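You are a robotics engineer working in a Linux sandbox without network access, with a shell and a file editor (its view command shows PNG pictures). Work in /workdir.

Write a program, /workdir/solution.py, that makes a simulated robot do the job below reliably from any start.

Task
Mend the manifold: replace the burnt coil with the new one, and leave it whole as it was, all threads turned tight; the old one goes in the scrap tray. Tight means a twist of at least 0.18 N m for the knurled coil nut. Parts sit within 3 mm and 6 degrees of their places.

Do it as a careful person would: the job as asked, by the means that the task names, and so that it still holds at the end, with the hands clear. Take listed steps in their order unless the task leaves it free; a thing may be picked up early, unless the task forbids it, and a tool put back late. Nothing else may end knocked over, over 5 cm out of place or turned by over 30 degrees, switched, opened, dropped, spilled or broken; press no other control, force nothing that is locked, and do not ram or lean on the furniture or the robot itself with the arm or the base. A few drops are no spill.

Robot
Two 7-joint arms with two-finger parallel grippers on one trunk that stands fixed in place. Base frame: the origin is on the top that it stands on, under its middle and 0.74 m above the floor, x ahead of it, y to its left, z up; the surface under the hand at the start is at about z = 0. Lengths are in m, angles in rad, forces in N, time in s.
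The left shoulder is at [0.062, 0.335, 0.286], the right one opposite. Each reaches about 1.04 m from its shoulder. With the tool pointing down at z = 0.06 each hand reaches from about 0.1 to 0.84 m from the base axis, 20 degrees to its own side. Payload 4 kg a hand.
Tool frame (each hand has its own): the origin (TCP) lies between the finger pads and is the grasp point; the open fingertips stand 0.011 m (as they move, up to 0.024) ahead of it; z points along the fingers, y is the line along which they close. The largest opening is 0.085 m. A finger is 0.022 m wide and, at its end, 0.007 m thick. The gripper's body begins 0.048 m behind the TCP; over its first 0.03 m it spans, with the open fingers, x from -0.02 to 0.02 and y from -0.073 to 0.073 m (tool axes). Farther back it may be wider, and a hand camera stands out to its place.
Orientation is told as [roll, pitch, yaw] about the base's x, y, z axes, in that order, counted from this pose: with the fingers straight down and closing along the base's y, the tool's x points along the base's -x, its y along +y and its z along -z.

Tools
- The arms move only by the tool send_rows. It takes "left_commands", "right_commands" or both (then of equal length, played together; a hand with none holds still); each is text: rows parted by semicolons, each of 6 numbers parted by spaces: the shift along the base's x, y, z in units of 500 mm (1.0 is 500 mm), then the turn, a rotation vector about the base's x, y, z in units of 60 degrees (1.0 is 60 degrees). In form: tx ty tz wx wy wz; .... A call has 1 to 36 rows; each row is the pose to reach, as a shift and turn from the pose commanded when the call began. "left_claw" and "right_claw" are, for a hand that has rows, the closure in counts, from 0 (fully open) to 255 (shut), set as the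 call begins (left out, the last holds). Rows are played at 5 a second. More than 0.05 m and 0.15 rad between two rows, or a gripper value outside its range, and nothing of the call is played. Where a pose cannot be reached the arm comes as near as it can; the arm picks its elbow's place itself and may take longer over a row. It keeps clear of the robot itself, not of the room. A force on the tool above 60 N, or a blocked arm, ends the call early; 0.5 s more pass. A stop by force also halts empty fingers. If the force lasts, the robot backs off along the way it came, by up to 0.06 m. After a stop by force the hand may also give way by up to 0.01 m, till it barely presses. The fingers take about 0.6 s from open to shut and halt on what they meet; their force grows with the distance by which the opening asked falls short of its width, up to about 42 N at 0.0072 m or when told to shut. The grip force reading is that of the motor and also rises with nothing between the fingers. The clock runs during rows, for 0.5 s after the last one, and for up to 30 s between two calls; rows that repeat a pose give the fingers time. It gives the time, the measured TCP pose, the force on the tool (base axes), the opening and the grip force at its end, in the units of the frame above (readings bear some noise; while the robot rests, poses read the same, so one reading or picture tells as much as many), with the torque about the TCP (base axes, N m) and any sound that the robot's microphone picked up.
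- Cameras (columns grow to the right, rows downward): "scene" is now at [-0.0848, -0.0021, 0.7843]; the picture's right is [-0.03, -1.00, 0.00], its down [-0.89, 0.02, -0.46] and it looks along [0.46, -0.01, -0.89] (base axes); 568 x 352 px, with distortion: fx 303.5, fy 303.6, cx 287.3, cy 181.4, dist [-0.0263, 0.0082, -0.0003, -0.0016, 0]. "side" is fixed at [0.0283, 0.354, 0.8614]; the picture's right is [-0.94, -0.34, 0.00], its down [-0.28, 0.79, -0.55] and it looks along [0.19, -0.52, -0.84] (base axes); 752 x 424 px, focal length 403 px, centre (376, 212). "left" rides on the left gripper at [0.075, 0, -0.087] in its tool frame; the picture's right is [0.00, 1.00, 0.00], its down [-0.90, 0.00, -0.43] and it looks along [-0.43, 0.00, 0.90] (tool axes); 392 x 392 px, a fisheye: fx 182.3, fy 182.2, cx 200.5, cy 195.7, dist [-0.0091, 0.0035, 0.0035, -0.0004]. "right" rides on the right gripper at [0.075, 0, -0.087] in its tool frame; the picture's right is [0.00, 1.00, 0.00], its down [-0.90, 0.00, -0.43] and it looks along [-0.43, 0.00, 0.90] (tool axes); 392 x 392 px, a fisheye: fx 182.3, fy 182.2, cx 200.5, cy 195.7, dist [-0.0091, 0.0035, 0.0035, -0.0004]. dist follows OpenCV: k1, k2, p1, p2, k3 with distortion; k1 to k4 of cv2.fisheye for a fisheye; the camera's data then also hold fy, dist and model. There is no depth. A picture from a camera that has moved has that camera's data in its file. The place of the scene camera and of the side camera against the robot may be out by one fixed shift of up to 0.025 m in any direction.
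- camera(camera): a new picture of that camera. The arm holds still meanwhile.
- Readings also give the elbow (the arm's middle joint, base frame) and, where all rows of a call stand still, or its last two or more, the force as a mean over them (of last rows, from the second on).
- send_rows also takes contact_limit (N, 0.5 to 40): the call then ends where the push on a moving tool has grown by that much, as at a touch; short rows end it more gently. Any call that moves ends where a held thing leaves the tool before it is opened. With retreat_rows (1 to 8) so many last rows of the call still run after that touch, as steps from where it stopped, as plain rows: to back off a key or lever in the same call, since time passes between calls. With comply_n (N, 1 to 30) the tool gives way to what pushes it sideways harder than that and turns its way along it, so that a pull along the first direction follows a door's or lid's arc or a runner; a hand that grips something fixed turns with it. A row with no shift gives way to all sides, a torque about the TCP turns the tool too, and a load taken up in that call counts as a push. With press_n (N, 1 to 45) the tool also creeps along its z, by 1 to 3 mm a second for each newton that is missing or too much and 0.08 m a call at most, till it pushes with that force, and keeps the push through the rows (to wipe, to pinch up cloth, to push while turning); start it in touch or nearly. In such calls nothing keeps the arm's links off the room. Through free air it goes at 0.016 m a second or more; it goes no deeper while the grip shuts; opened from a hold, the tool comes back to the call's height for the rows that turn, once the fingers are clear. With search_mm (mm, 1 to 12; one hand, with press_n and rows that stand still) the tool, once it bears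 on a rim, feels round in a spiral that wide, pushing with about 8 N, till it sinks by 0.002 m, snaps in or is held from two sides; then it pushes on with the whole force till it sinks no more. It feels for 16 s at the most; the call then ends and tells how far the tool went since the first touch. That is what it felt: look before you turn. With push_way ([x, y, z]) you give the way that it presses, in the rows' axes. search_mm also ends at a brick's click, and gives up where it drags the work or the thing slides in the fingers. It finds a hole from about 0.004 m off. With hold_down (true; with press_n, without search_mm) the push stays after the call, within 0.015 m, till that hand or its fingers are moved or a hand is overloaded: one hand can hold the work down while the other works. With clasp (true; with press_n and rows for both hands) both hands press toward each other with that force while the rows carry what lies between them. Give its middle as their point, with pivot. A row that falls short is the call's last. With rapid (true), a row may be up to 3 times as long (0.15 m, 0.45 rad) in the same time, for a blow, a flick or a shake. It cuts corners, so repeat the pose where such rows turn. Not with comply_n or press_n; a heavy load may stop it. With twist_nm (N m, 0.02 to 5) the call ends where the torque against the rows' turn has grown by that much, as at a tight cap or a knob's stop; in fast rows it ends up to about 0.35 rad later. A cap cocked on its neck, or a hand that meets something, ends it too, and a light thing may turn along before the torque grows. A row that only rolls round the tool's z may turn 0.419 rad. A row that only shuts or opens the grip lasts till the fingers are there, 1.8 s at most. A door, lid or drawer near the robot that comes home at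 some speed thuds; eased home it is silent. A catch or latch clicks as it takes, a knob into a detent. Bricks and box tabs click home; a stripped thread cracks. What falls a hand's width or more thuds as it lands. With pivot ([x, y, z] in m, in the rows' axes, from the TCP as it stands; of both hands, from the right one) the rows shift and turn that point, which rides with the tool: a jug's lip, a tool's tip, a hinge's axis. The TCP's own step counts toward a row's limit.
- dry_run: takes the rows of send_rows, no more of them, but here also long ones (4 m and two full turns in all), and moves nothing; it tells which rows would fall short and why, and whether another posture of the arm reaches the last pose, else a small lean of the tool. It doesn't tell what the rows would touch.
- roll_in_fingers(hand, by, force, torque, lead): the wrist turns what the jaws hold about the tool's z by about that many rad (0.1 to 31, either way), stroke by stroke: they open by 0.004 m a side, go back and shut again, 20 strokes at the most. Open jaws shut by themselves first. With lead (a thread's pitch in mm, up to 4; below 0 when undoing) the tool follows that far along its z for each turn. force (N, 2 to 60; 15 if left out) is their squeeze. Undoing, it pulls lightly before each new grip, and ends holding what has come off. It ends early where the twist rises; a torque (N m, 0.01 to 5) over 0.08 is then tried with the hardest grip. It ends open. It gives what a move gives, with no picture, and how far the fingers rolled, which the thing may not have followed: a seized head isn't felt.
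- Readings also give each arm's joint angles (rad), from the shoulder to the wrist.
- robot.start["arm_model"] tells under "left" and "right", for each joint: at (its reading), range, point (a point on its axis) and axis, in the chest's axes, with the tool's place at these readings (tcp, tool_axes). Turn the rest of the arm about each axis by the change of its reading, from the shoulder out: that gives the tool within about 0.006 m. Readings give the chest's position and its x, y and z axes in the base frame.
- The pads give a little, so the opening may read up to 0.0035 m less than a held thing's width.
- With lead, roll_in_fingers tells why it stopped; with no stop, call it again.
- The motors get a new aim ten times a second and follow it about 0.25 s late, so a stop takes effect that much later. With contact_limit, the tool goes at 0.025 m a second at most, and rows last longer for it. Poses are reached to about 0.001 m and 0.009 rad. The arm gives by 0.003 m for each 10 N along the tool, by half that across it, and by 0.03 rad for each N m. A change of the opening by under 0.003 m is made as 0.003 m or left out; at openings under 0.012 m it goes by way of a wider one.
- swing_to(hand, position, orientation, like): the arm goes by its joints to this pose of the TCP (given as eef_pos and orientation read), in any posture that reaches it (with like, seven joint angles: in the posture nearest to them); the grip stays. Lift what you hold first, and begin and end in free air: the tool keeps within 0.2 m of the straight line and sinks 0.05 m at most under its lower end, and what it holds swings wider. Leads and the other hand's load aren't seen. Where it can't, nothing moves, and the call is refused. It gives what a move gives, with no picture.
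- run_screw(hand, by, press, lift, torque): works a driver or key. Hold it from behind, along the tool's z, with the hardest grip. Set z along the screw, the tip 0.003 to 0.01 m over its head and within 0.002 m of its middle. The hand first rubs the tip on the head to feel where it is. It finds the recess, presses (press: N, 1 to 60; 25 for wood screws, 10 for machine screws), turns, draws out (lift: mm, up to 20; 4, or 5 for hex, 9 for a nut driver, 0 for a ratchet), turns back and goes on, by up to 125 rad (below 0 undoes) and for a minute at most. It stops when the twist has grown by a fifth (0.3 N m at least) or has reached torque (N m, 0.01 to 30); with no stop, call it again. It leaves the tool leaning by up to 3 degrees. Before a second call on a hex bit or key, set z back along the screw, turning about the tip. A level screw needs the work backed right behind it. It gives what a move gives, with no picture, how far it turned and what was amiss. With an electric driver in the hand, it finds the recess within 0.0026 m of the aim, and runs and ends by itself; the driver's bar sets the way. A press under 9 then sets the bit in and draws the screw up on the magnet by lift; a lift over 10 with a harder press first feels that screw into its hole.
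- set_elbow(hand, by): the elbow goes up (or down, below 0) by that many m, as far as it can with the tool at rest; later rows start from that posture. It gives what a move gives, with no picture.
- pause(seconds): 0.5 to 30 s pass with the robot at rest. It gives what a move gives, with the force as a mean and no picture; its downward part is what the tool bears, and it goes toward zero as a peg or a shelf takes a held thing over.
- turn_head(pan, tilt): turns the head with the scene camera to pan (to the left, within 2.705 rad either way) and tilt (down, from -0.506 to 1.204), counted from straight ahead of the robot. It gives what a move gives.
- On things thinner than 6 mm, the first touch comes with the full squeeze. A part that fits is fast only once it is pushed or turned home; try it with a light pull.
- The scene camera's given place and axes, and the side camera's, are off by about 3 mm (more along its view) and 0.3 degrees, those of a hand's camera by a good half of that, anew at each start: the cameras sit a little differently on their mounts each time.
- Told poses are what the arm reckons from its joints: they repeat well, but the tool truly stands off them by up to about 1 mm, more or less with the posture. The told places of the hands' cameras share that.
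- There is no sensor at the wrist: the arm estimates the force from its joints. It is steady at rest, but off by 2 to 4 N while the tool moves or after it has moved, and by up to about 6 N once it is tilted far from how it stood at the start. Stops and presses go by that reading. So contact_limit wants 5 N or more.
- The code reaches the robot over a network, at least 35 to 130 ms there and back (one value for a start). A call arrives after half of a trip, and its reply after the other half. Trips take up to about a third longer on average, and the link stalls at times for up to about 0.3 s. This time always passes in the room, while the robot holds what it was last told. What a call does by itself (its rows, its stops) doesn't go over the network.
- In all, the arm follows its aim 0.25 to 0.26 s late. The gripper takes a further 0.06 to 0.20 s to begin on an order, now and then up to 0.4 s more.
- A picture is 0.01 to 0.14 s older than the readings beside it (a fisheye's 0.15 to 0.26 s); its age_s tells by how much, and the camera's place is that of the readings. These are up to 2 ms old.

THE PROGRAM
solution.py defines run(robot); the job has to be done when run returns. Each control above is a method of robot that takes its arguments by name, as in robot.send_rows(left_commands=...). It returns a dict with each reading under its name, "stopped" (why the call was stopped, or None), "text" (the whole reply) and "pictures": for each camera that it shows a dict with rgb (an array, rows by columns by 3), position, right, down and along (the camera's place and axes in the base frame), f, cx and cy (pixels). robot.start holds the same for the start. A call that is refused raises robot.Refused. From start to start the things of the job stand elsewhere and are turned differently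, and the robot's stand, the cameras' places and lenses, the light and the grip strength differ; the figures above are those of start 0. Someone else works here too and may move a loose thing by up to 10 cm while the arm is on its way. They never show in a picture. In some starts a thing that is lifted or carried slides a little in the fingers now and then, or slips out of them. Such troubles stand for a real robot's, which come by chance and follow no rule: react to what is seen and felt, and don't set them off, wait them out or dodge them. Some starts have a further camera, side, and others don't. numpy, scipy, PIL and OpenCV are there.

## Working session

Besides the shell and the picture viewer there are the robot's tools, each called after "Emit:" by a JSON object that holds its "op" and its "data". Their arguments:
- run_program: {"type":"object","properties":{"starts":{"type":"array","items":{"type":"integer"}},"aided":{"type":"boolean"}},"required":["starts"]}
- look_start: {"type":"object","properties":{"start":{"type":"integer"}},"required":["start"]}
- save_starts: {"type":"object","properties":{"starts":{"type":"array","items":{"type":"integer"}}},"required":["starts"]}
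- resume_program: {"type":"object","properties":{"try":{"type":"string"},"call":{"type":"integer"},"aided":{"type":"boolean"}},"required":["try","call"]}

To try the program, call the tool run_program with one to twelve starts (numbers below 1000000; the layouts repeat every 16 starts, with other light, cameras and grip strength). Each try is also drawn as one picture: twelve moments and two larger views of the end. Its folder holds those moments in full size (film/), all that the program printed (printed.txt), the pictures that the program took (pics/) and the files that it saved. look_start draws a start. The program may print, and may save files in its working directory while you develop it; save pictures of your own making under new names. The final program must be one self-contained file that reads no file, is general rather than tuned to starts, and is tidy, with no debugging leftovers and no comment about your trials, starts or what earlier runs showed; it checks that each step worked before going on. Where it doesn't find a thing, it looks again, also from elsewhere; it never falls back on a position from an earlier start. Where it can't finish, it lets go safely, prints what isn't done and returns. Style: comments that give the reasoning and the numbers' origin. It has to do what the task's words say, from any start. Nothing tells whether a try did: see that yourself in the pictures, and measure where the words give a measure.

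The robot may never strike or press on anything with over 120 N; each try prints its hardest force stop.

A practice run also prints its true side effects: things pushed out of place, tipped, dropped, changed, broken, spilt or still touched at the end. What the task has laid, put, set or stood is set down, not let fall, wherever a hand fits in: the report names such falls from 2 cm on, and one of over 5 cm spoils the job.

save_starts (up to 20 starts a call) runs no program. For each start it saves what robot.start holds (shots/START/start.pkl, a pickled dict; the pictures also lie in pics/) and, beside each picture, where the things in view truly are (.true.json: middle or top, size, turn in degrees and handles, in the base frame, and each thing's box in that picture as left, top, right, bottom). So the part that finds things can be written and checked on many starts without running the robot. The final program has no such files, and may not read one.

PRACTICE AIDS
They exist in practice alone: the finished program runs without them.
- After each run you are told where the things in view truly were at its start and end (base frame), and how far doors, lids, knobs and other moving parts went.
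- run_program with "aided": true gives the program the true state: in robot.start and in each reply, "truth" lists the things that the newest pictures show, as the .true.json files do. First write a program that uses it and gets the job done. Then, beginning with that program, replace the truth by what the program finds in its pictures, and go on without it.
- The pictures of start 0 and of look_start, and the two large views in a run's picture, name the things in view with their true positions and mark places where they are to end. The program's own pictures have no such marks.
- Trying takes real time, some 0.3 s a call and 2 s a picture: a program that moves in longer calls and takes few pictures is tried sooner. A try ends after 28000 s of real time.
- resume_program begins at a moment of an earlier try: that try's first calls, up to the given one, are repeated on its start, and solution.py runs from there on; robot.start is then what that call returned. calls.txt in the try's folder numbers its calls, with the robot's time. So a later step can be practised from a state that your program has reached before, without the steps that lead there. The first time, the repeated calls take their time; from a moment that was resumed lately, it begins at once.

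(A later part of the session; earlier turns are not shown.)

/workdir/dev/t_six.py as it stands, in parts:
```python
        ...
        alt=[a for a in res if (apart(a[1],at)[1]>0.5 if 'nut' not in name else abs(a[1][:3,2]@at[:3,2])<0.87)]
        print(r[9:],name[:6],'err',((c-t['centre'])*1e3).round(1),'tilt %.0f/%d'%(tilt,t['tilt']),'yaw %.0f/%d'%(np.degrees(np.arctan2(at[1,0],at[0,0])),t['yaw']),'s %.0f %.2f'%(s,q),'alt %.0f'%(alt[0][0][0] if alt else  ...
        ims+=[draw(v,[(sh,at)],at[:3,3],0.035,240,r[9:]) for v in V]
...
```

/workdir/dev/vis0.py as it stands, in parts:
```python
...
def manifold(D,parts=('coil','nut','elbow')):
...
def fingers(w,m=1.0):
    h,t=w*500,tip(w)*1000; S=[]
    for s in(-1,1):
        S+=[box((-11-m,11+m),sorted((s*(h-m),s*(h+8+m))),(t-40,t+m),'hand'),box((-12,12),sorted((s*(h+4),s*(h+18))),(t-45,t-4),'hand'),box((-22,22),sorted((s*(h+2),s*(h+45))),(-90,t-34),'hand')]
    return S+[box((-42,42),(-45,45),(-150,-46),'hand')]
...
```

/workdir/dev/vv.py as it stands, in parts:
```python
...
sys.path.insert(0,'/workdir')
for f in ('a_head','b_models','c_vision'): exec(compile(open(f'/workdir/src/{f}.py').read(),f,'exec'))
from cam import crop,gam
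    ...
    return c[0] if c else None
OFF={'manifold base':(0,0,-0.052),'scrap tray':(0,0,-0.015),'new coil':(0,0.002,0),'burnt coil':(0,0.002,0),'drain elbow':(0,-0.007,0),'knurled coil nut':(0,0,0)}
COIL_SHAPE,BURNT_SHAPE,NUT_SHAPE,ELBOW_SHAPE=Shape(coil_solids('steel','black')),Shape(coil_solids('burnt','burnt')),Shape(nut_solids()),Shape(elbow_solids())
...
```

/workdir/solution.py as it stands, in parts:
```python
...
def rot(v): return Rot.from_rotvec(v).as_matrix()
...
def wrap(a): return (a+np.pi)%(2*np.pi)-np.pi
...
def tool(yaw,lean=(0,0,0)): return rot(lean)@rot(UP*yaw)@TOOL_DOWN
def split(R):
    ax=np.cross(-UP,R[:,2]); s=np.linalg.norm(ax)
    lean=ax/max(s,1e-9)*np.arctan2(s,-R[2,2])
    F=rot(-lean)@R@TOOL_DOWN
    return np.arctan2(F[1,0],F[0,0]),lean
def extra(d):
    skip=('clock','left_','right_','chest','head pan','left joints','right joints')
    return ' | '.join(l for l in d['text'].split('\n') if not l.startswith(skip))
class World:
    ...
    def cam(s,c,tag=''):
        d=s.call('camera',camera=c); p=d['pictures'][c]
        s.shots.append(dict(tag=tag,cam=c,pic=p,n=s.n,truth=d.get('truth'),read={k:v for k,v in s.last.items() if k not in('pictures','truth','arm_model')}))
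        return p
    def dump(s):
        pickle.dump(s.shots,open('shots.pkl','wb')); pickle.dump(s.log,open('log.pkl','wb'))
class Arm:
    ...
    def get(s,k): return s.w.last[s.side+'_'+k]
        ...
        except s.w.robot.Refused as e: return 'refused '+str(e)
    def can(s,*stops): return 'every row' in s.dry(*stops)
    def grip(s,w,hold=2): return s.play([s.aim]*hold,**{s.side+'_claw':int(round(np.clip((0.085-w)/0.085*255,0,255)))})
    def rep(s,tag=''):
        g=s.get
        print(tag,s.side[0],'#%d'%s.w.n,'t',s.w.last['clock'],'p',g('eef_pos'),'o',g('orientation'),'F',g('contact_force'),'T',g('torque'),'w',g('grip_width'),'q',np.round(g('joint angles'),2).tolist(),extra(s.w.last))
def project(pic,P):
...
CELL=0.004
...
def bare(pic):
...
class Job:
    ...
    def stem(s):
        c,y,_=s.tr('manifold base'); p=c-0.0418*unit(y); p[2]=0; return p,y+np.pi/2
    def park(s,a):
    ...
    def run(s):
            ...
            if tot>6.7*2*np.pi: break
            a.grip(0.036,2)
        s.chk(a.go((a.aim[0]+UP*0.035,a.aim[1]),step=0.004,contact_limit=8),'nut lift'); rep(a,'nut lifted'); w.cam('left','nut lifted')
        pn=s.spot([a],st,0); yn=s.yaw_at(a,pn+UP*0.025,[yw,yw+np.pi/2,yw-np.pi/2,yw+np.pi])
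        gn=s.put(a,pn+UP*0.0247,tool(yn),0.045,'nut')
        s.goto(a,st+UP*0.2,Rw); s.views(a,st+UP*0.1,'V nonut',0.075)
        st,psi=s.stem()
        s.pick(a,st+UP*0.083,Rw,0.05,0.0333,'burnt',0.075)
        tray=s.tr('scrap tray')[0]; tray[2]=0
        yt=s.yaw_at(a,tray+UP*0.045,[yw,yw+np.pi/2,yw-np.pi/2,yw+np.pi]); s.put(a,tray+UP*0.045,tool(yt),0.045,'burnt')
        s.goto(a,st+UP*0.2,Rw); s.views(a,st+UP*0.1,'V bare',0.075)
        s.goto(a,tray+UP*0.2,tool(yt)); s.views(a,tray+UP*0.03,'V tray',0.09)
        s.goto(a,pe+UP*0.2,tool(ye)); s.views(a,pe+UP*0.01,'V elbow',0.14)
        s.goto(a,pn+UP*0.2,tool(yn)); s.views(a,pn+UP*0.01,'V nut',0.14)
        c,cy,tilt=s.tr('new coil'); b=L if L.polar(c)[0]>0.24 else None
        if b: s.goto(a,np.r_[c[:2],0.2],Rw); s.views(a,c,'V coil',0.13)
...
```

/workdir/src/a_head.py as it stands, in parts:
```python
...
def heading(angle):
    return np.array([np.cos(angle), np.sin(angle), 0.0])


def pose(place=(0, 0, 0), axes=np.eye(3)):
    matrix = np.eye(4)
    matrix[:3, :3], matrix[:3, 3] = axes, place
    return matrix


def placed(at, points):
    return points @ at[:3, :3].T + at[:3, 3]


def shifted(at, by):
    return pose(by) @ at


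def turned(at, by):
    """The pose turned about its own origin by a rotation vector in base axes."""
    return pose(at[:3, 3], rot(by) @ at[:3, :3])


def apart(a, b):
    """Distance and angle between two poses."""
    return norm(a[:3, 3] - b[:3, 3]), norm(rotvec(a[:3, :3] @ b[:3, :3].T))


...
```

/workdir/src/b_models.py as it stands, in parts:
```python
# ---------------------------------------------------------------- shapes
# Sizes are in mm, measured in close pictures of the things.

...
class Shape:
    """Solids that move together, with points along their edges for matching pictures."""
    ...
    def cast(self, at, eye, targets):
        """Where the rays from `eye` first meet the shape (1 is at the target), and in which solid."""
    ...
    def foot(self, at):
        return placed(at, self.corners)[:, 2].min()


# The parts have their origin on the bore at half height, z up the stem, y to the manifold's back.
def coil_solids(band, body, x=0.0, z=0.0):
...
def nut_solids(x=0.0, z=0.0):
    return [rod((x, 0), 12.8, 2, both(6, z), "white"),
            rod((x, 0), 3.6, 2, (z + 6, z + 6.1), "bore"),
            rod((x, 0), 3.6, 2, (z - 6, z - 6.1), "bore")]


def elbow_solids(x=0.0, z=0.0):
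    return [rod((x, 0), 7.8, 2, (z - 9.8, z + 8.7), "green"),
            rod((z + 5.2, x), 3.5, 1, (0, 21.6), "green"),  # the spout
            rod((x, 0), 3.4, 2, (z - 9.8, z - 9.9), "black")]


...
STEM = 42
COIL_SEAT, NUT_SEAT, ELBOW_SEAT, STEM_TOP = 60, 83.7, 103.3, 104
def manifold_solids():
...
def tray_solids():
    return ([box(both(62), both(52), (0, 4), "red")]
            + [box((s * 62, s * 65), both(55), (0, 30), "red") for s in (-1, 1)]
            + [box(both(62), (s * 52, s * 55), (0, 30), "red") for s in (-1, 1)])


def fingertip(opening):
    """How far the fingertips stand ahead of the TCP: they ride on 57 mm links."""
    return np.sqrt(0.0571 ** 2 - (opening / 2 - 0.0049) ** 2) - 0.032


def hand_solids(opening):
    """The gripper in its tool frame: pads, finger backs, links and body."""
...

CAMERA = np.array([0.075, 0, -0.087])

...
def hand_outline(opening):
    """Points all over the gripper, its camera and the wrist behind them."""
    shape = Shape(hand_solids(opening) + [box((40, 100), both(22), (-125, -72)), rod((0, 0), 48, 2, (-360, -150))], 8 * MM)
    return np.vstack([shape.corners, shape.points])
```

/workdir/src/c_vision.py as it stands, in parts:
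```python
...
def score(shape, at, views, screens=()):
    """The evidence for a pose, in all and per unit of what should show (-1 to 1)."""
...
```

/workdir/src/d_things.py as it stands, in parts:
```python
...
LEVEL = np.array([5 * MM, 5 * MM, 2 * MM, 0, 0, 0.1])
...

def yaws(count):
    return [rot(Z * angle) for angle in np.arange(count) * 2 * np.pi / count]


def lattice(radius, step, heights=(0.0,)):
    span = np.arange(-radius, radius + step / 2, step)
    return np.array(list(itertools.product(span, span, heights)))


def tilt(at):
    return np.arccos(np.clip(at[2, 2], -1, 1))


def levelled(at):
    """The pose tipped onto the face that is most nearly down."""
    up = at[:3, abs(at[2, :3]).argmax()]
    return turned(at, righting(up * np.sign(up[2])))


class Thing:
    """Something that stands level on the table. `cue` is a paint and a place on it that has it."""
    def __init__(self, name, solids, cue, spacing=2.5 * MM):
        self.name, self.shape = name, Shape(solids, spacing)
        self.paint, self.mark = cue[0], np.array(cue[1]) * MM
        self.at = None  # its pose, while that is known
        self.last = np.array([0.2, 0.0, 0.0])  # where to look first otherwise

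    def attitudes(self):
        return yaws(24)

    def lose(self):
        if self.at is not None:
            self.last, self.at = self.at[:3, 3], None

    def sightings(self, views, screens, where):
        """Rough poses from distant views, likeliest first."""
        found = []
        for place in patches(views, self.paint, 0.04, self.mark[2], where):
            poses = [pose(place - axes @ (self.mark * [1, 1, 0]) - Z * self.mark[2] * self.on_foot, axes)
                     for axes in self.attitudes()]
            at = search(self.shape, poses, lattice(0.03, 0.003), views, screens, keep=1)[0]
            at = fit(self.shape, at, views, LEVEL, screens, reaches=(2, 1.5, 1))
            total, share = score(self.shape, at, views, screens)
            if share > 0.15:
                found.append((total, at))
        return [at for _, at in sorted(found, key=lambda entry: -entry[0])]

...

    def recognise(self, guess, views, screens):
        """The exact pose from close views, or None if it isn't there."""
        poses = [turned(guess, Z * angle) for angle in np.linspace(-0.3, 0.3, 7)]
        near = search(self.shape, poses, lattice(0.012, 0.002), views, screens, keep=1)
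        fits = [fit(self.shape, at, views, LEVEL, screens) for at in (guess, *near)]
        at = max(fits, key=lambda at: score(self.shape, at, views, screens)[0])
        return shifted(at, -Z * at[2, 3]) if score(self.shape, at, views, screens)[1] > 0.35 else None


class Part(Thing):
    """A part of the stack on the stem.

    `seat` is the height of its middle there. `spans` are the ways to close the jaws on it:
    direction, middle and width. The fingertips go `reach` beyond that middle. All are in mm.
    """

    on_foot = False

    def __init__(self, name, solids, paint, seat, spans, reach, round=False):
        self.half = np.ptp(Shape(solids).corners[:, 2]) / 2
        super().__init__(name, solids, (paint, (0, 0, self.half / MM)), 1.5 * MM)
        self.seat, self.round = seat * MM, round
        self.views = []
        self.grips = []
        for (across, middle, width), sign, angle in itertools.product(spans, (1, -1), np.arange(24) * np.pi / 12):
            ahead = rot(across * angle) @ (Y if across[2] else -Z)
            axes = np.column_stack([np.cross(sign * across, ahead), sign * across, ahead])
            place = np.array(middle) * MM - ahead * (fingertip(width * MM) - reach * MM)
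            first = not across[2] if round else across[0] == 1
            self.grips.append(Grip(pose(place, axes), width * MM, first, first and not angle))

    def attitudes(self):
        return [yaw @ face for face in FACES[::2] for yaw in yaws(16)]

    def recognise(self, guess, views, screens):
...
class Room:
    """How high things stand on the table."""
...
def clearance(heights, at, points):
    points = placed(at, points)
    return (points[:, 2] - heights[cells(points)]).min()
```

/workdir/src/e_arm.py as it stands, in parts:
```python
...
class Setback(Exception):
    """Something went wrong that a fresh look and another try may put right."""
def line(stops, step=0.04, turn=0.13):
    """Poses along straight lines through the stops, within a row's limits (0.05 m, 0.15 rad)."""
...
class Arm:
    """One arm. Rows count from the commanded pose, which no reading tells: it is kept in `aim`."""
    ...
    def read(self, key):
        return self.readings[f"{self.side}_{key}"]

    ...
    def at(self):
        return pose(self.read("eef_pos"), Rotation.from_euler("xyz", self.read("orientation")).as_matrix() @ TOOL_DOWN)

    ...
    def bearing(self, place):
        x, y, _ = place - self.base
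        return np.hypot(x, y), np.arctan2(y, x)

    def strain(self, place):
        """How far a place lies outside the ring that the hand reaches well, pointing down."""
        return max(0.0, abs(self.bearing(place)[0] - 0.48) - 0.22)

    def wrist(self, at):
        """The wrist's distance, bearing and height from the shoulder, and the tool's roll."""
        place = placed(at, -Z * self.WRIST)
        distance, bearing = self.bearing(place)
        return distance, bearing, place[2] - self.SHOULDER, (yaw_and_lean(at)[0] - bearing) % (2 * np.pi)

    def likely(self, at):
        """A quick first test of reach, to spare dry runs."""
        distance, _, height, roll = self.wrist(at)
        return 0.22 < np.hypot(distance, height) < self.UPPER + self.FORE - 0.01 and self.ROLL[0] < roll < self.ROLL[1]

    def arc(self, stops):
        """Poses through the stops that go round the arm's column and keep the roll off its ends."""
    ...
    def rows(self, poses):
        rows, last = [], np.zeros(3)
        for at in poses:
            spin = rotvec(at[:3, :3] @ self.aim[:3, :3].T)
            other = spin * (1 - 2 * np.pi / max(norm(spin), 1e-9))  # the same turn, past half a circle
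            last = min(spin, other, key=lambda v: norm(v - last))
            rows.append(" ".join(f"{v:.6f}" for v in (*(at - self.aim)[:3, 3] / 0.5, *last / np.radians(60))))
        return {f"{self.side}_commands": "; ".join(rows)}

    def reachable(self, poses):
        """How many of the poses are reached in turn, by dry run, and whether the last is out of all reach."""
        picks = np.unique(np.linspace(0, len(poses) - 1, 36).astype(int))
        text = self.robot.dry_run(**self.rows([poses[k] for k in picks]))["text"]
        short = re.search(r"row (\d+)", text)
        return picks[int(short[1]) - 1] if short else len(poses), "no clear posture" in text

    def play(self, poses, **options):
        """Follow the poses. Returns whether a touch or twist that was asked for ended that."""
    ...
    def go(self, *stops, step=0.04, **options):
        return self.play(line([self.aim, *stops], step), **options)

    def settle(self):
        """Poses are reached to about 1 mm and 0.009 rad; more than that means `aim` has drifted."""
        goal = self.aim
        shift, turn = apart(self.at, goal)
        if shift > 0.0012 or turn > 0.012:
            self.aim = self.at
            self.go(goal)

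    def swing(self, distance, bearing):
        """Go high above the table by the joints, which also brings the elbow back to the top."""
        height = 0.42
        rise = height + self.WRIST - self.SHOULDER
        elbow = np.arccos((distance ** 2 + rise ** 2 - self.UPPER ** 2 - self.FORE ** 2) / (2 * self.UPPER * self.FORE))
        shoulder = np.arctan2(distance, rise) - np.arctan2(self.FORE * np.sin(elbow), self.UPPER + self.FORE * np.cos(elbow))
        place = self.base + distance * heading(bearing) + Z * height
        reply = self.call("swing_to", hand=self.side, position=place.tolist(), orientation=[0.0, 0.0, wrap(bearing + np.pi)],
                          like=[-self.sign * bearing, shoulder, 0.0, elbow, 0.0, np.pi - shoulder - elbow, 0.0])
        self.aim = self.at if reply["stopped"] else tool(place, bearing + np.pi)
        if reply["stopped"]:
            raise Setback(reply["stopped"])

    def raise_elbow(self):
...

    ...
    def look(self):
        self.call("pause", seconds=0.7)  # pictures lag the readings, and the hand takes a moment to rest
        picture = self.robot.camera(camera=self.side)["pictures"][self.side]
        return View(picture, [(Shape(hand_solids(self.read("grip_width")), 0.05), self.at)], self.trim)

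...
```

```bash
cd /workdir && python3 - <<'EOF'
s=open('src/d_things.py').read()
s=s.replace('''def yaws(count):''','''# A way to hold a part: the tool's pose in the part's frame and the jaws' width. With a `home`
# grip the hand points down the bore, as it must on the stem.
Grip = namedtuple("Grip", "at width home")


def yaws(count):''')
a=s.index("        self.grips = []"); b=s.index("    def attitudes(self):\n        return [yaw @ face")
s=s[:a]+'''        self.fast = False  # whether it has been pushed or turned home
        self.grips = []
        for (across, middle, width), sign, angle in itertools.product(spans, (1, -1), np.arange(24) * np.pi / 12):
            ahead = rot(across * angle) @ (Y if across[2] else -Z)
            axes = np.column_stack([np.cross(sign * across, ahead), sign * across, ahead])
            place = np.array(middle) * MM - ahead * (fingertip(width * MM) - reach * MM)
            self.grips.append(Grip(pose(place, axes), width * MM, width == spans[0][2] and not angle))

'''+s[b:]
s=s.replace('''def __init__(self, name, solids, paint, seat, spans, reach, round=False):''','''def __init__(self, name, solids, paint, seat, spans, reach, push, round=False):''')
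s=s.replace("self.seat, self.round = seat * MM, round","self.seat, self.push, self.round = seat * MM, push, round")
s=s.replace("direction, middle and width. The fingertips go `reach` beyond that middle. All are in mm.","direction, middle and width, the one for the stem first. The fingertips go `reach` beyond\n    that middle. All these are in mm. `push` (N) takes it down the stem.")
open('src/d_things.py','w').write(s)
EOF
cat > src/f_job.py <<'EOF'
# ---------------------------------------------------------------- the job

GAP = 0.016  # the jaws open by this much more than a part's width
HOVER = 0.045  # the hand comes in, and backs out, along its own axis by this much
STEEPEST = 0.85  # a hand that leans more than this would scrape the table
PITCH = 1.25 * MM  # M8
THREAD = 8 * MM  # from where the nut first rests on the thread to its seat
TIGHT = 0.18

# What a hand holds: the part, its pose in the tool's frame and the jaws' width on it.
Hold = namedtuple("Hold", "part at width")


def lean(at):
    return np.pi - tilt(at)


def backed(at, by=HOVER):
    return at @ pose(-Z * by)


class Job:
    def __init__(self, robot):
        self.robot = robot
        readings = dict(robot.start)
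        self.arms = [Arm(robot, side, readings) for side in ("left", "right")]
        self.worker = self.arms[0]  # the arm that works at the manifold
        self.manifold = Thing("manifold", manifold_solids(), ("green", (STEM, 0, 108)))
        self.tray = Thing("scrap tray", tray_solids(), ("red", (0, 0, 10)))
        # The elbow snaps on at under 18 N; the others slide, and need just more than the force's noise.
        coil = [(X, (0, 0, 0), 33), (Y, (0, -2, 0), 38), (Z, (0, 0, 0), 35)]
        nut = [(heading(k * np.pi / 4), (0, 0, 0), 25.6) for k in range(4)] + [(Z, (0, 0, 0), 13)]
        elbow = [(X, (0, 0, 0), 15.8), (Y, (0, 7, 3), 29.5)]
        self.burnt = Part("burnt coil", coil_solids("burnt", "burnt"), "burnt", COIL_SEAT, coil, 5, 10)
        self.coil = Part("new coil", coil_solids("steel", "black"), "black", COIL_SEAT, coil, 5, 10)
        self.nut = Part("nut", nut_solids(), "white", NUT_SEAT, nut, 4.5, 6, round=True)
        self.elbow = Part("elbow", elbow_solids(), "green", ELBOW_SEAT, elbow, 8, 20)
        self.parts = [self.burnt, self.coil, self.nut, self.elbow]
        self.room = Room([self.manifold, self.tray, *self.parts])
        self.jolted = False  # the manifold isn't fixed, so work on it may shift it by a mm or two
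        self.upset = False

    # ------------------------------------------------------------ getting about

    def use(self, arm):
        """Have the other arm out of the way, to its own side, and this one in front."""
        for other in self.arms:
            if other is not arm and not other.parked:
                self.withdraw(other)
                other.swing(0.48, 1.6 * other.sign)
                other.parked = True
        if arm.parked:
            arm.swing(0.38, -0.9 * arm.sign)
            arm.parked = False
        return arm

    def withdraw(self, arm):
        """Lift the hand above all that is on the table, so that it may swing."""
        distance, bearing = arm.bearing(arm.aim[:3, 3])
        roll = np.clip(arm.wrist(arm.aim)[3], 1.0, 5.3)
        if arm.aim[2, 3] < 0.38:
            self.travel(arm, tool(arm.base + heading(bearing) * np.clip(distance, 0.3, 0.55) + Z * 0.39, bearing + roll))

    def arms_for(self, place):
        return sorted(self.arms, key=lambda arm: (arm.strain(place), arm is not self.worker))

    def route(self, arm, goal, *beyond):
        """A way to the goal that stays just clear of all things, or None. The arm must reach `beyond` too."""
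        heights = self.room.heights(0.012, arm.hold and arm.hold.part)
        outline, start = arm.outline(), arm.aim
        # Where the camera would swing into the robot, the hand turns somewhere else on its way.
        turning = [start[:3, 3] + share * (goal - start)[:3, 3] + X * ahead
                   for ahead in (0.06, 0.12, 0) for share in (0.5, 0, 1)]
        for via in [[]] + [[pose(place, at[:3, :3]) for at in (start, goal)] for place in turning]:
            poses = arm.arc([start, *via, goal])
            lifts = ndimage.maximum_filter1d([max(0.0, 0.012 - clearance(heights, at, outline)) for at in poses], 3)
            stops = [start, *(shifted(at, Z * lift) for at, lift in zip(poses, lifts)), goal]
            path = line([b for a, b in zip([None, *stops], stops) if a is None or max(apart(a, b)) > 1e-6] + [goal])
            tried = path + line([goal, *beyond])
            reached, hopeless = arm.reachable(tried)
            if reached == len(tried):
                return path
            if hopeless or reached >= len(path):
                return None
        return None

    def travel(self, arm, goal):
        path = self.route(arm, goal)
        if path is None:  # the elbow drifts sideways as the hand turns, which may be in the way
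            arm.raise_elbow()
            path = self.route(arm, goal)
        if path is None:
            raise Setback(f"the {arm.side} hand finds no way")
        arm.play(path)

    # ------------------------------------------------------------ finding things

    def look_round(self, arm, target, count, height=0.075):
        """Views of a place from different sides, from as near as the hand can get."""
        self.use(arm)
        if abs(arm.read("joint angles")[2]) > 0.8:
            arm.raise_elbow()
        if arm.read("grip_width") < 0.08:
            arm.grip(0.085)
        heights = self.room.heights(0.012)
        hand = Shape(hand_solids(0.085), 0.05)
        choices = []
        for offset, yaw in itertools.product(lattice(0.1, 0.05), np.arange(12) * np.pi / 6):
            at = tool(target + offset + Z * height, yaw)
            at = shifted(at, Z * max(0.0, 0.012 - clearance(heights, at, arm.outline())))
            eye = placed(at, CAMERA)
            sight = (target - eye) @ at[:3, :3] @ CAMERA_AXIS / norm(target - eye)
            hidden = hand.cast(at, eye, target + lattice(0.012, 0.024))[0].min() < 1
            if sight > 0.7 and not hidden and arm.likely(at):
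                choices.append((at, eye, 12 * norm(at[:3, 3] - target) + 20 * arm.strain(at[:3, 3])))
        views = []

        def cost(choice):
            at, eye, far = choice
            sides = [(e - target)[:2] / max(norm((e - target)[:2]), 0.06) for e in (eye, *(v.eye for v in views))]
            alike = max([-0.4] + [sides[0] @ side for side in sides[1:]])
            return far + 2 * alike + 0.15 * abs(arm.wrist(at)[3] - arm.wrist(arm.aim)[3]) - norm(sides[0])

        for _ in range(count):
            choices.sort(key=cost)
            for at, _, _ in choices[:40]:
                del choices[0]
                path = self.route(arm, at)
                if path:
                    arm.play(path)
                    views.append(arm.look())
                    break
        if not views:
            raise Setback("there is no place to look from")
        return views

    def survey(self):
        """See from above what is where, and measure the working hand's camera on the manifold."""
        for arm in self.arms:
            if not arm.parked:
                arm.go(shifted(arm.aim, Z * max(0.0, 0.42 - arm.aim[2, 3])))
        arm = self.use(self.arms[0])
        arm.swing(0.38, -0.9 * arm.sign)
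        arm.grip(0)  # shut fingers hide least
        views = []
        for y in (0.12, -0.2):
            self.travel(arm, tool((0.27, y, 0.34), np.pi))
            views.append(arm.look())
        self.room.survey(views)
        for thing in (self.manifold, self.tray, self.coil):
            thing.at = None
            thing.at = next(iter(self.sightings(thing, views)), None)
        if self.manifold.at is None:
            self.locate(self.manifold)
        for part in (self.burnt, self.nut, self.elbow):
            part.at = self.seat(part)
        self.tray.last = self.coil.last = self.manifold.at[:3, 3]
        places = [self.stem()] * 3 + [thing.at[:3, 3] for thing in (self.tray, self.coil) if thing.at is not None]
        self.worker = arm = min(self.arms, key=lambda arm: sum(map(arm.strain, places)))
        self.locate(self.manifold, 4, arm.trim)
        return True

    def sightings(self, thing, views):
        where = (self.room.tall < 0.06) & (norm((GRID - thing.last)[..., :2], axis=-1) < 0.9)
        return thing.sightings(views, self.room.screens(thing), where)

    def guesses(self, thing):
        """Where a thing may be: where it was, then whatever looks like it from farther and farther round."""
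        if thing.at is not None:
            yield thing.at
        for middle in (thing.last * [1, 1, 0], *(np.array([0.25, y, 0.0]) for y in (0.0, 0.4, -0.4))):
            views = self.look_round(self.arms_for(middle)[0], middle, 2, height=0.24)
            yield from self.sightings(thing, views)[:3]

    def locate(self, thing, count=2, trim=None):
        """Find a thing's exact pose, or raise a setback. Returns the close views of it."""
        if thing in self.parts and self.off_stem(thing.last if thing.at is None else thing.at[:3, 3]) < 0.03:
            views = self.locate(self.manifold)
            if self.identify(thing, self.seat(thing), views):
                return views
            thing.lose()
        for guess in self.guesses(thing):
            thing.at = guess  # the hand keeps clear of it
            if thing is self.manifold:
                target = placed(guess, np.array([-STEM, 0, 95]) * MM)
                arm = self.worker if self.worker.strain(target) < 0.03 else self.arms_for(target)[0]
            else:
                target = guess[:3, 3]
                arm = self.arms_for(target)[0]
            views = self.look_round(arm, target, count)
            if self.identify(thing, guess, views, trim):
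                return views
            print(f"The {thing.name} isn't at {guess[:2, 3].round(2)}.")
            thing.at = None
        raise Setback(f"the {thing.name} isn't to be seen")

    def identify(self, thing, guess, views, trim=None):
        screens = self.room.screens(thing)
        at = thing.recognise(guess, views, screens)
        if at is None:
            return False
        if trim is not None:
            at = fit(thing.shape, at, views, LEVEL * [1, 1, 0.1, 1, 1, 1], screens, trim, (2, 1.5, 1.5) + (1,) * 7)
            at = shifted(at, -Z * at[2, 3])
        thing.at, thing.last, thing.views = at, at[:3, 3], views
        if thing is self.manifold:
            self.jolted = False
            for part in self.parts:  # what is on the stem has moved with it
                if part.at is not None and part.mounted:
                    part.at = shifted(part.at, (self.stem() - part.at[:3, 3]) * [1, 1, 0])
        elif thing in self.parts:
            thing.mounted = self.off_stem(at[:3, 3]) < 0.006 and at[2, 3] > 0.05
            if thing.mounted and tilt(at) < 0.3 and abs(at[2, 3] - thing.seat) < 0.003:
                thing.at = pose(self.seat(thing)[:3, 3], levelled(at)[:3, :3])
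        return True

    def confirm(self, thing, view, within=0.003):
        """Raise a setback unless a view shows the thing still in its place."""
        screens = self.room.screens(thing)
        at = fit(thing.shape, thing.at, [view], LEVEL, screens)
        if norm((at - thing.at)[:2, 3]) > within or score(thing.shape, at, [view], screens)[1] < 0.22:
            if thing is self.manifold:
                self.jolted = True
            elif thing is self.tray:
                thing.lose()
            raise Setback(f"the {thing.name} isn't where it was")

    def stem(self):
        return placed(self.manifold.at, -X * STEM * MM)

    def off_stem(self, place):
        return norm((place - self.stem())[:2])

    def seat(self, part):
        return pose(self.stem() + Z * part.seat, self.manifold.at[:3, :3])

    # ------------------------------------------------------------ handling parts

    def room_for(self, heights, at, width, floor):
        """By how much a hand that grips there clears the things round it and the surface below."""
        return min(clearance(heights, at, hand_outline(round(width + GAP, 3))),
                   placed(at, hand_outline(round(width, 3)))[:, 2].min() - floor)

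    def grips(self, arm, part, home):
        """The grips that there is room for where the part lies, with their costs."""
        heights = self.room.heights(0.004, part, clutter=False)
        for grip in part.grips:
            at = part.at @ grip.at
            if lean(at) < STEEPEST and abs(at[2, 1]) < 0.5 and (grip.home or not home) and arm.likely(at):
                short = max(0.0, 0.001 - self.room_for(heights, at, grip.width, part.shape.foot(part.at)))
                if short < 0.008:
                    turn = abs(arm.wrist(at)[3] - arm.wrist(arm.aim)[3])
                    yield (lean(at) ** 2 + 50 * short + 0.3 * (not grip.home) + 0.05 * turn,
                           grip._replace(at=inv(part.at) @ shifted(at, Z * short)))

    def stances(self, part, grip):
        """The ways that a part so held can be stood down, with costs: as it lies, or turned towards upright."""
        for quarter in (0, 1, -1):
            at = levelled(part.at @ pose(axes=rot(grip.at[:3, 1] * quarter * np.pi / 2)))
            upset = np.arccos(abs(at[2, 2]).clip(0, 1)) if part.round else tilt(at)
            if lean(at @ grip.at) < STEEPEST:
                yield (abs(quarter) if part is self.burnt else 2 * upset) + lean(at @ grip.at) ** 2, at[:3, :3]

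    def spots(self, part, arms):
        """Bare places near the part, in good reach of these arms, away from tall things and the robot."""
        heights = self.room.heights(0.004, part)
        free, open_ = (ndimage.distance_transform_edt(heights <= low) * CELL for low in (0, 0.06))
        cost = (norm(GRID - part.at[:3, 3], axis=-1) + 8 * (0.06 - free).clip(0) + 2 * (0.12 - open_).clip(0)
                + 3 * (0.15 - GRID[..., 0]).clip(0) + 5 * sum(arm.strain(GRID) for arm in arms))
        cost[free < 0.03] = np.inf
        spots = []
        while len(spots) < 5 and np.isfinite(cost.min()):
            spots.append(GRID[np.unravel_index(cost.argmin(), cost.shape)])
            cost[norm(GRID - spots[-1], axis=-1) < 0.05] = np.inf
        return spots

    def place_for(self, arm, part, grip, spots):
        """The best pose at one of the spots that the arm can stand the part in, or None."""
        heights = self.room.heights(0.004, part, clutter=False)
        like = self.manifold.at if part in (self.coil, self.elbow) else part.at
        places = []
        for (cost, axes), (rank, spot), yaw in itertools.product(self.stances(part, grip), enumerate(spots), yaws(12)):
            at = pose(spot, yaw @ axes)
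            places.append((cost + 0.25 * rank + 0.3 * apart(at, like)[1],
                           shifted(at, Z * (spot[2] - part.shape.foot(at)))))
        places = (at for _, at in sorted(places, key=lambda entry: entry[0])
                  if arm.likely(at @ grip.at) and self.room_for(heights, at @ grip.at, grip.width, 0) > -0.005)
        for at in itertools.islice(places, 20):
            if self.route(arm, shifted(at @ grip.at, Z * HOVER), at @ grip.at):
                return at
        return None

    def within_reach(self, arm, part, grip):
        return self.route(arm, backed(part.at @ grip.at), part.at @ grip.at) is not None

    def pick(self, arm, part, grip):
        """Grip the part and lift it clear. Returns how it looks in the hand just after gripping."""
        arm.grip(grip.width + GAP)
        self.travel(arm, backed(part.at @ grip.at))
        view = arm.look()
        self.confirm(part, view)
        if not part.mounted:
            at = fit(part.shape, part.at, [*part.views, view], LEVEL, self.room.screens(part))
            part.at = shifted(at, Z * (part.at - at)[2, 3])
        self.jolted |= part.mounted
        part.fast = False
        if arm.go(part.at @ grip.at, contact_limit=10):
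            raise Setback(f"the fingers met something on their way round the {part.name}")
        arm.settle()
        # The jaws centre the part between them; across that, it stays where it is.
        held = shifted(inv(grip.at), placed(inv(arm.at), arm.aim[:3, 3]) * [1, 0, 1])
        if part is self.nut and part.mounted:
            self.unscrew(arm)
        else:
            arm.grip(0)
        width = arm.read("grip_width")
        if abs(width - grip.width) > (0.003 if grip.home else 0.008):
            raise Setback(f"the jaws read {width} m on the {part.name}")
        arm.hold = Hold(part, held, width)
        seen = None if part.mounted or not grip.home else self.in_hand(arm, arm.look())
        rise = STEM_TOP * MM + 0.006 - part.shape.foot(part.at) if part.mounted else 0.012
        if arm.go(shifted(arm.aim, Z * max(rise, 0.012)), step=0.005, contact_limit=1.5 * part.push):
            raise Setback(f"the {part.name} doesn't come free")
        part.mounted = False
        part.at = arm.at @ held
        return seen

    def in_hand(self, arm, view):
        at = fit(arm.hold.part.shape, arm.at @ arm.hold.at, [view], np.array([0.004, 0.004, 0.004, 0, 0, 0.3]),
                 reaches=(4, 3, 3, 2, 2, 1.5, 1.5, 1, 1, 1, 1))
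        return inv(arm.at) @ at

    def let_go(self, arm):
        if arm.hold:
            part = arm.hold.part
            part.at = arm.at @ arm.hold.at
            part.mounted = self.off_stem(part.at[:3, 3]) < 0.006
            arm.hold = None
        arm.grip(arm.read("grip_width") + GAP)
        arm.go(backed(arm.aim), step=0.02)

    def put(self, arm, place):
        """Lower what is held until it touches down, and let go."""
        part, goal = arm.hold.part, place @ inv(arm.hold.at)
        self.travel(arm, shifted(goal, Z * HOVER))
        part.at = arm.at @ arm.hold.at
        if self.in_tray(place):
            self.confirm(self.tray, arm.look(), within=0.01)
        # It may have slid in the fingers by 5 mm either way.
        if arm.go(shifted(goal, Z * 0.01), contact_limit=8):
            self.room.bare[norm(GRID - place[:3, 3] * [1, 1, 0], axis=-1) < 0.05] = False
            raise Setback(f"something is in the way of the {part.name}")
        if not arm.go(shifted(goal, -Z * 0.012), step=0.002, contact_limit=6):
            raise Setback(f"the {part.name} found no ground")
        self.let_go(arm)
        part.at = place

    def shift(self, part, next_arm, spots=()):
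        """Move a part to one of the spots or, failing that, to a bare place in reach of the next arm."""
        arms = [self.worker] if part.mounted else self.arms_for(part.at[:3, 3])
        for arm in arms:
            grips = [(cost + min(stance for stance, _ in [(9, None), *self.stances(part, grip)]), grip)
                     for cost, grip in self.grips(arm, part, home=part.mounted)]
            for _, grip in sorted(grips, key=lambda entry: entry[0])[:30]:
                if not self.within_reach(self.use(arm), part, grip):
                    continue
                for choice in (spots, self.spots(part, [arm, next_arm])):
                    place = self.place_for(arm, part, grip, choice)
                    if place is not None:
                        self.pick(arm, part, grip)
                        better = self.place_for(arm, part, grip, choice) if part.round else None
                        self.put(arm, place if better is None else better)
                        return
        raise Setback(f"no hand can get at the {part.name}")

    def recover(self):
        """After a setback: stand down what is still held, and get the fingers clear."""
        for arm in (arm for arm in self.arms if not arm.parked):
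            hold, width = arm.hold, arm.read("grip_width")
            if hold:
                part = hold.part
                part.at = arm.at @ hold.at
                if width < hold.width - 0.005:
                    print(f"The {part.name} has slipped out of the fingers.")
                    part.lose()
                    arm.hold, part.mounted = None, False
                    arm.go(backed(arm.aim), step=0.02)
                elif self.off_stem(part.at[:3, 3]) < 0.006 and part.shape.foot(part.at) < STEM_TOP * MM - 0.004:
                    self.let_go(arm)  # the stem holds it
                else:
                    arm.go(shifted(arm.aim, Z * 0.012))
                    place = self.place_for(arm, part, Grip(inv(hold.at), width, False), self.spots(part, [arm]))
                    if place is None:
                        raise Setback(f"there is no place for the {part.name}")
                    self.put(arm, place)
            elif arm.aim[2, 3] < 0.16:
                self.let_go(arm)
        self.upset = False

    # ------------------------------------------------------------ the nut

    def sweep(self, arm):
        """How far the hand can turn where it is, clockwise and anticlockwise from above."""
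        roll, limits = arm.wrist(arm.aim)[3], []
        for end in arm.ROLL:
            angles = np.linspace(0, end - roll, 30)
            reached, _ = arm.reachable([turned(arm.aim, Z * angle) for angle in angles])
            limits.append(angles[-1] if reached == len(angles) else angles[max(0, reached - 3)])
        if limits[1] - limits[0] < 1:
            raise Setback("the hand has no room to turn")
        return limits

    def turn(self, arm, start, angle, height, rate, **options):
        """Turn the hand about the stem to that angle from `start`, rising or sinking to that height."""
        def angle_of(at):
            return arm.wrist(at)[3] - arm.wrist(start)[3]

        before = np.array([angle_of(arm.aim), arm.aim[2, 3]])
        count = max(1, int(np.ceil(abs(angle - before[0]) / rate)))
        stopped = arm.play([pose((*start[:2, 3], z), rot(Z * a) @ start[:3, :3])
                            for a, z in np.linspace(before, (angle, height), count + 1)[1:]], **options)
        return angle_of(arm.aim), stopped

    def unscrew(self, arm):
        """Undo the nut stroke by stroke, following the thread. Ends holding it, free on the thread's end."""
        start = arm.aim
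        low, high = self.sweep(arm)
        height = start[2, 3]
        top = max(height, height - self.nut.at[2, 3] + self.nut.seat + THREAD)
        left = 2 * np.pi * (THREAD / PITCH + 0.4)
        while left > 0:
            arm.grip(0.036)
            self.turn(arm, start, low, height, 0.38)
            arm.settle()
            arm.grip(0)
            stroke = min(high - low, left)
            height = min(top, height + stroke / (2 * np.pi) * PITCH)
            self.turn(arm, start, low + stroke, height, 0.28)
            left -= stroke

    def tighten(self, arm):
        """Run the held nut down the thread until it bears a twist that counts as tight."""
        start = pose((*self.stem()[:2], arm.aim[2, 3]), levelled(arm.aim)[:3, :3])
        low, high = self.sweep(arm)
        angle, turns, height = 0.0, 0.0, start[2, 3]
        bottom = height - THREAD + 0.001
        while turns < THREAD / PITCH + 2:
            end = min(angle, low + 0.3)
            if not turns:  # a light push starts the thread
                reached, _ = self.turn(arm, start, end, height, 0.14, press_n=4, twist_nm=0.3)
            else:
                sunk = max(bottom, height - (angle - end) / (2 * np.pi) * PITCH)
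                reached, _ = self.turn(arm, start, end, sunk, 0.2, twist_nm=0.3)
            # The torque reading wanders with the posture, but not while the arm rests. So the hand turns
            # on a little to take up the twist, and what the reading loses as the jaws open is that twist.
            # The pads slip at 0.25 to 0.4 N m, which spares the thread.
            reached, _ = self.turn(arm, start, reached - 0.25, arm.aim[2, 3], 0.1)
            loaded = arm.read("torque")[2]
            arm.grip(0.036)
            twist = arm.read("torque")[2] - loaded
            turns += (angle - reached) / (2 * np.pi)
            height = max(bottom, start[2, 3] - turns * PITCH)
            if abs(twist) > TIGHT + 0.02 and turns > THREAD / PITCH - 1.5:
                print(f"The nut is home after {turns:.1f} turns and bears {abs(twist):.2f} N m.")
                return
            angle, _ = self.turn(arm, start, high, height, 0.38)
            arm.settle()
            arm.grip(0)
        raise Setback("the nut doesn't come tight")

    # ------------------------------------------------------------ the steps
    # Each looks first, returns True if it finds its work done, and otherwise does the next bit of it.

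    def take_off(self, part):
        self.locate(part)
        if part.mounted:
            self.shift(part, self.worker)
        return True

    def in_tray(self, at):
        return self.tray.at is not None and all(abs(placed(inv(self.tray.at), at[:3, 3])) < (0.055, 0.045, 0.034))

    def scrap(self):
        if self.tray.at is None:
            self.locate(self.tray)
        views = self.locate(self.burnt)
        if self.in_tray(self.burnt.at):
            if not self.identify(self.tray, self.tray.at, views):
                self.tray.lose()
            return self.in_tray(self.burnt.at)
        spots = sorted(lattice(1, 1) * [0.025, 0.015, 0] + Z * 0.004, key=norm)
        self.shift(self.burnt, self.arms_for(self.tray.at[:3, 3])[0], placed(self.tray.at, np.array(spots)))
        return False

    def refit(self, part):
        if self.jolted and not part.mounted:
            self.locate(self.manifold)
        self.locate(part)
        if part.fast and part.mounted:
            shift, turn = apart(part.at, self.seat(part))
            if shift < 0.002 and (part.round or turn < np.radians(4.5)):
                return True
        if part.mounted or not self.mount(part):
            self.shift(part, self.worker)
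        return False

    def mount(self, part):
        """Bring a loose part home on the stem. Returns False if it doesn't lie right for that."""
        arm = self.worker
        clear = STEM_TOP * MM + part.half - part.seat + 0.004  # how far above its seat it clears the stem

        def goal_for(held):
            goals = [self.seat(part) @ pose(axes=yaw) @ inv(held) for yaw in yaws(8 if part.round else 1)]
            for goal in sorted(filter(arm.likely, goals), key=lambda at: -arm.wrist(at)[3]):
                if self.route(self.use(arm), shifted(goal, Z * (clear + 0.01)), goal):
                    return goal
            return None

        grips = [grip for _, grip in sorted(self.grips(arm, part, home=True), key=lambda entry: entry[0])]
        grip = next((grip for grip in grips if apart(part.at, levelled(part.at))[1] < 0.05
                     and goal_for(inv(grip.at)) is not None and self.within_reach(arm, part, grip)), None)
        if grip is None:
            return False
        seen = self.pick(arm, part, grip)
        goal = goal_for(arm.hold.at)
        if goal is None:
            raise Setback("the hand finds no way to the stem")
        self.travel(arm, shifted(goal, Z * (clear + 0.01)))
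        part.at = arm.at @ arm.hold.at
        view = arm.look()
        self.confirm(self.manifold, view)
        shift, turn = apart(self.in_hand(arm, view), seen)
        if shift > 0.0013 or turn > np.radians(3) and not part.round:
            raise Setback(f"the {part.name} has slid in the fingers")

        arm.go(shifted(goal, Z * clear))
        arm.settle()
        self.jolted = True
        rest = shifted(goal, Z * THREAD * part.round)
        arm.go(shifted(rest, -Z * 0.007), step=0.002, contact_limit=part.push)
        for attempt in range(4):
            if arm.at[2, 3] - rest[2, 3] < 0.002:
                break
            if attempt == 3:
                raise Setback(f"the {part.name} doesn't go down the stem")
            arm.play([arm.aim] * 3, press_n=max(part.push, 8), search_mm=3)
        if part.round:
            arm.hold, part.at, part.mounted = None, self.seat(part), True
            self.tighten(arm)
        self.let_go(arm)
        part.fast = True
        return True

    def finish(self):
        for arm in self.arms:
            if not arm.parked:
                self.withdraw(arm)
        return True

    def run(self):
        steps = [("finding the things", self.survey),
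                 ("taking off the elbow", lambda: self.take_off(self.elbow)),
                 ("taking off the nut", lambda: self.take_off(self.nut)),
                 ("putting the burnt coil in the scrap tray", self.scrap),
                 ("fitting the new coil", lambda: self.refit(self.coil)),
                 ("fitting and tightening the nut", lambda: self.refit(self.nut)),
                 ("fitting the elbow", lambda: self.refit(self.elbow))]
        while steps and self.insist(steps[0][1]):
            del steps[0]
        self.insist(self.finish)
        print("Not done: " + "; ".join(name for name, _ in steps) if steps else "The manifold is mended.")

    def insist(self, step):
        for _ in range(12):
            try:
                if self.upset:
                    self.recover()
                if step():
                    return True
            except (Setback, self.robot.Refused) as trouble:
                print(f"Setback: {trouble}")
                self.upset = True
        return False


def run(robot):
    Job(robot).run()
EOF
python3 - <<'EOF'
import re
def sub(f,a,b):
    s=open('/workdir/src/'+f).read(); assert a in s,(f,a); open('/workdir/src/'+f,'w').write(s.replace(a,b))
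sub('b_models.py',"CAMERA = np.array([0.075, 0, -0.087])","CAMERA, CAMERA_AXIS = np.array([[0.075, 0, -0.087], [-0.43, 0, 0.9]])  # in the tool's frame")
sub('d_things.py',"        self.views = []\n","        self.mounted = False  # whether it is on the stem\n")
sub('d_things.py',"        self.last = np","        self.views = []  # the close views that gave that pose\n        self.last = np")
sub('e_arm.py',"x, y, _ = place - self.base","x, y, _ = np.moveaxis(place - self.base, -1, 0)")
sub('e_arm.py',"return max(0.0, abs(","return np.maximum(0.0, abs(")
sub('f_job.py',"            part.at = self.seat(part)\n        self.tray","            part.at, part.mounted = self.seat(part), True\n        self.tray")
EOF
cat > dev/wrap.py <<'EOF'

# ================= development wrapper =================
import pickle as _pk, time as _tm, traceback as _tb
_LOG=[]; _OUT=[]; _SHOTS=[]; _N=[0,0]; _LAST={}; _print=print
def note(*a): _OUT.append('#%d t%.0f '%(_N[0],_LAST.get('clock',0))+' '.join(str(x) for x in a))
def print(*a): note('PRINT',*a); _print('#%d'%_N[0],*[str(x)[:110] for x in a])
class _Spy:
    def __init__(s,r): s.r=r; s.start=r.start; s.Refused=r.Refused; _LAST.update(r.start)
    def __getattr__(s,name):
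        def f(**kw):
            try: d=getattr(s.r,name)(**kw)
            except s.r.Refused as e: note('REFUSED',name,e); raise
            if name=='dry_run':
                _N[1]+=1
                if 'every row' not in d['text']: note('   dry',d['text'][:150].replace('\n','|'))
                return d
            _N[0]+=1; _LAST.update(d)
            _LOG.append(dict(n=_N[0],call=name,kw={k:v for k,v in kw.items() if 'commands' not in k},**{k:v for k,v in d.items() if k!='pictures'}))
            ex=' | '.join(l[:90] for l in d['text'].split('\n') if not l.startswith(('clock','left','right','chest','head pan','taken')))
            if name=='camera':
                c=kw['camera']; _SHOTS.append(dict(tag=len(_SHOTS),cam=c,pic=d['pictures'][c],n=_N[0],truth=d.get('truth'),read={k:v for k,v in _LAST.items() if k not in('pictures','truth','arm_model')}))
            elif name!='pause':
                h=kw.get('hand') or ('left' if 'left_commands' in kw else 'right'); g=lambda k:d[h+'_'+k]
                note('  ',name[:5],h[0],len(kw.get(h+'_commands','').split(';')),{k:v for k,v in kw.items() if k not in(h+'_commands','hand','position','orientation','like')} or '',g('eef_pos'),np.round(g('orientation'),2).tolist(),'F',g('contact_force'),'Tz',g('torque')[2],'w',g('grip_width'),'q3 %.1f'%g('joint angles')[2],ex)
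            return d
        return f
def _fmt(a):
    if isinstance(a,np.ndarray) and a.shape==(4,4): return '<%s yaw %.1f tilt %.1f>'%((a[:3,3]*1e3).round(1),np.degrees(np.arctan2(a[1,0],a[0,0])),np.degrees(tilt(a)))
    if isinstance(a,Grip): return 'grip'+_fmt(a.at)+'%.0f'%(a.width*1e3)
    if isinstance(a,(Thing,)): return a.name
    if isinstance(a,Arm): return a.side
    if isinstance(a,list): return '[%d]'%len(a)
    if isinstance(a,np.ndarray): return str(a.round(3)) if a.size<8 else '[%d]'%len(a)
    return str(a)[:20]
def _trace(cls,name,after=None,before=True):
    f=getattr(cls,name)
    def g(self,*a,**k):
        if before: note(name,*map(_fmt,a))
        t=_tm.process_time(); r=f(self,*a,**k)
        if after: note(name,'->',after(self,r,*a),'cpu %.1f'%(_tm.process_time()-t))
        return r
    setattr(cls,name,g)
for _n in ('locate','pick','put','shift','recover','mount','look_round','unscrew','tighten'): _trace(Job,_n)
def _truth(thing,at):
    nm={'manifold':'manifold base','nut':'knurled coil nut','elbow':'drain elbow'}.get(thing.name,thing.name)
    T=[t for t in (_SHOTS[-1]['truth'] or []) if t['name']==nm]
    if not T: return ''
    off={'manifold':(0,0,52),'scrap tray':(0,0,15),'nut':(0,0,0),'elbow':(0,7,0)}.get(thing.name,(0,-2,0)); c=placed(at,np.array(off)*MM); t=min(T,key=lambda t:norm(c-t['centre']))
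    return 'ERR %s true yaw %d tilt %d'%(((c-t['centre'])*1e3).round(1),t['yaw'],t['tilt'])
def _rec(s,r,guess,views,screens):
    _LOG.append(dict(n=_N[0],call='recognise',name=s.name,guess=guess,result=r,shot=len(_SHOTS),count=len(views)))
    return '%s shots<%d '%(s.name,len(_SHOTS))+('None' if r is None else _fmt(r)+' s %.0f %.2f '%score(s.shape,r,views,screens)+_truth(s,r))
for _c in (Thing,Part): _trace(_c,'recognise',_rec,False)
_trace(Thing,'sightings',lambda s,r,views,screens,w:s.name+' '+' '.join(_fmt(a)+'%.0f %.2f'%score(s.shape,a,views,screens) for a in r[:3]),False)
_trace(Job,'in_hand',lambda s,r,arm,v:_fmt(r)+' planned '+_fmt(arm.hold.at),False)
def _conf(self,thing,view,within=0.003,f=Job.confirm):
    sc=self.room.screens(thing); at=fit(thing.shape,thing.at,[view],LEVEL,sc); note('confirm',thing.name,((at-thing.at)[:3,3]*1e3).round(1),'s %.0f %.2f'%score(thing.shape,at,[view],sc)); return f(self,thing,view,within)
Job.confirm=_conf
_trace(Job,'survey',lambda s,r:'worker %s trim %s %s'%(s.worker.side,(s.worker.trim[:3]*1e3).round(1),np.degrees(s.worker.trim[3:]).round(2)))
_job_run=run
def run(robot):
    try: _job_run(_Spy(robot))
    except Exception: _OUT.append(_tb.format_exc()); _print('CRASH',_tb.format_exc()[-400:])
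    finally:
        note('END dry runs',_N[1],'pictures',len(_SHOTS),'cpu %.0f'%_tm.process_time())
        open('out.txt','w').write('\n'.join(_OUT)+'\n'); _pk.dump(_SHOTS,open('shots.pkl','wb')); _pk.dump(_LOG,open('log.pkl','wb'))
EOF
cat > build.sh <<'EOF'
#!/bin/sh
cd /workdir; cat src/*.py > solution.py
[ "$1" = final ] || cat dev/wrap.py $2 >> solution.py
python3 -c "import solution" && wc -l solution.py
EOF
chmod +x build.sh; ./build.sh dev
```

```text
1447 solution.py
```

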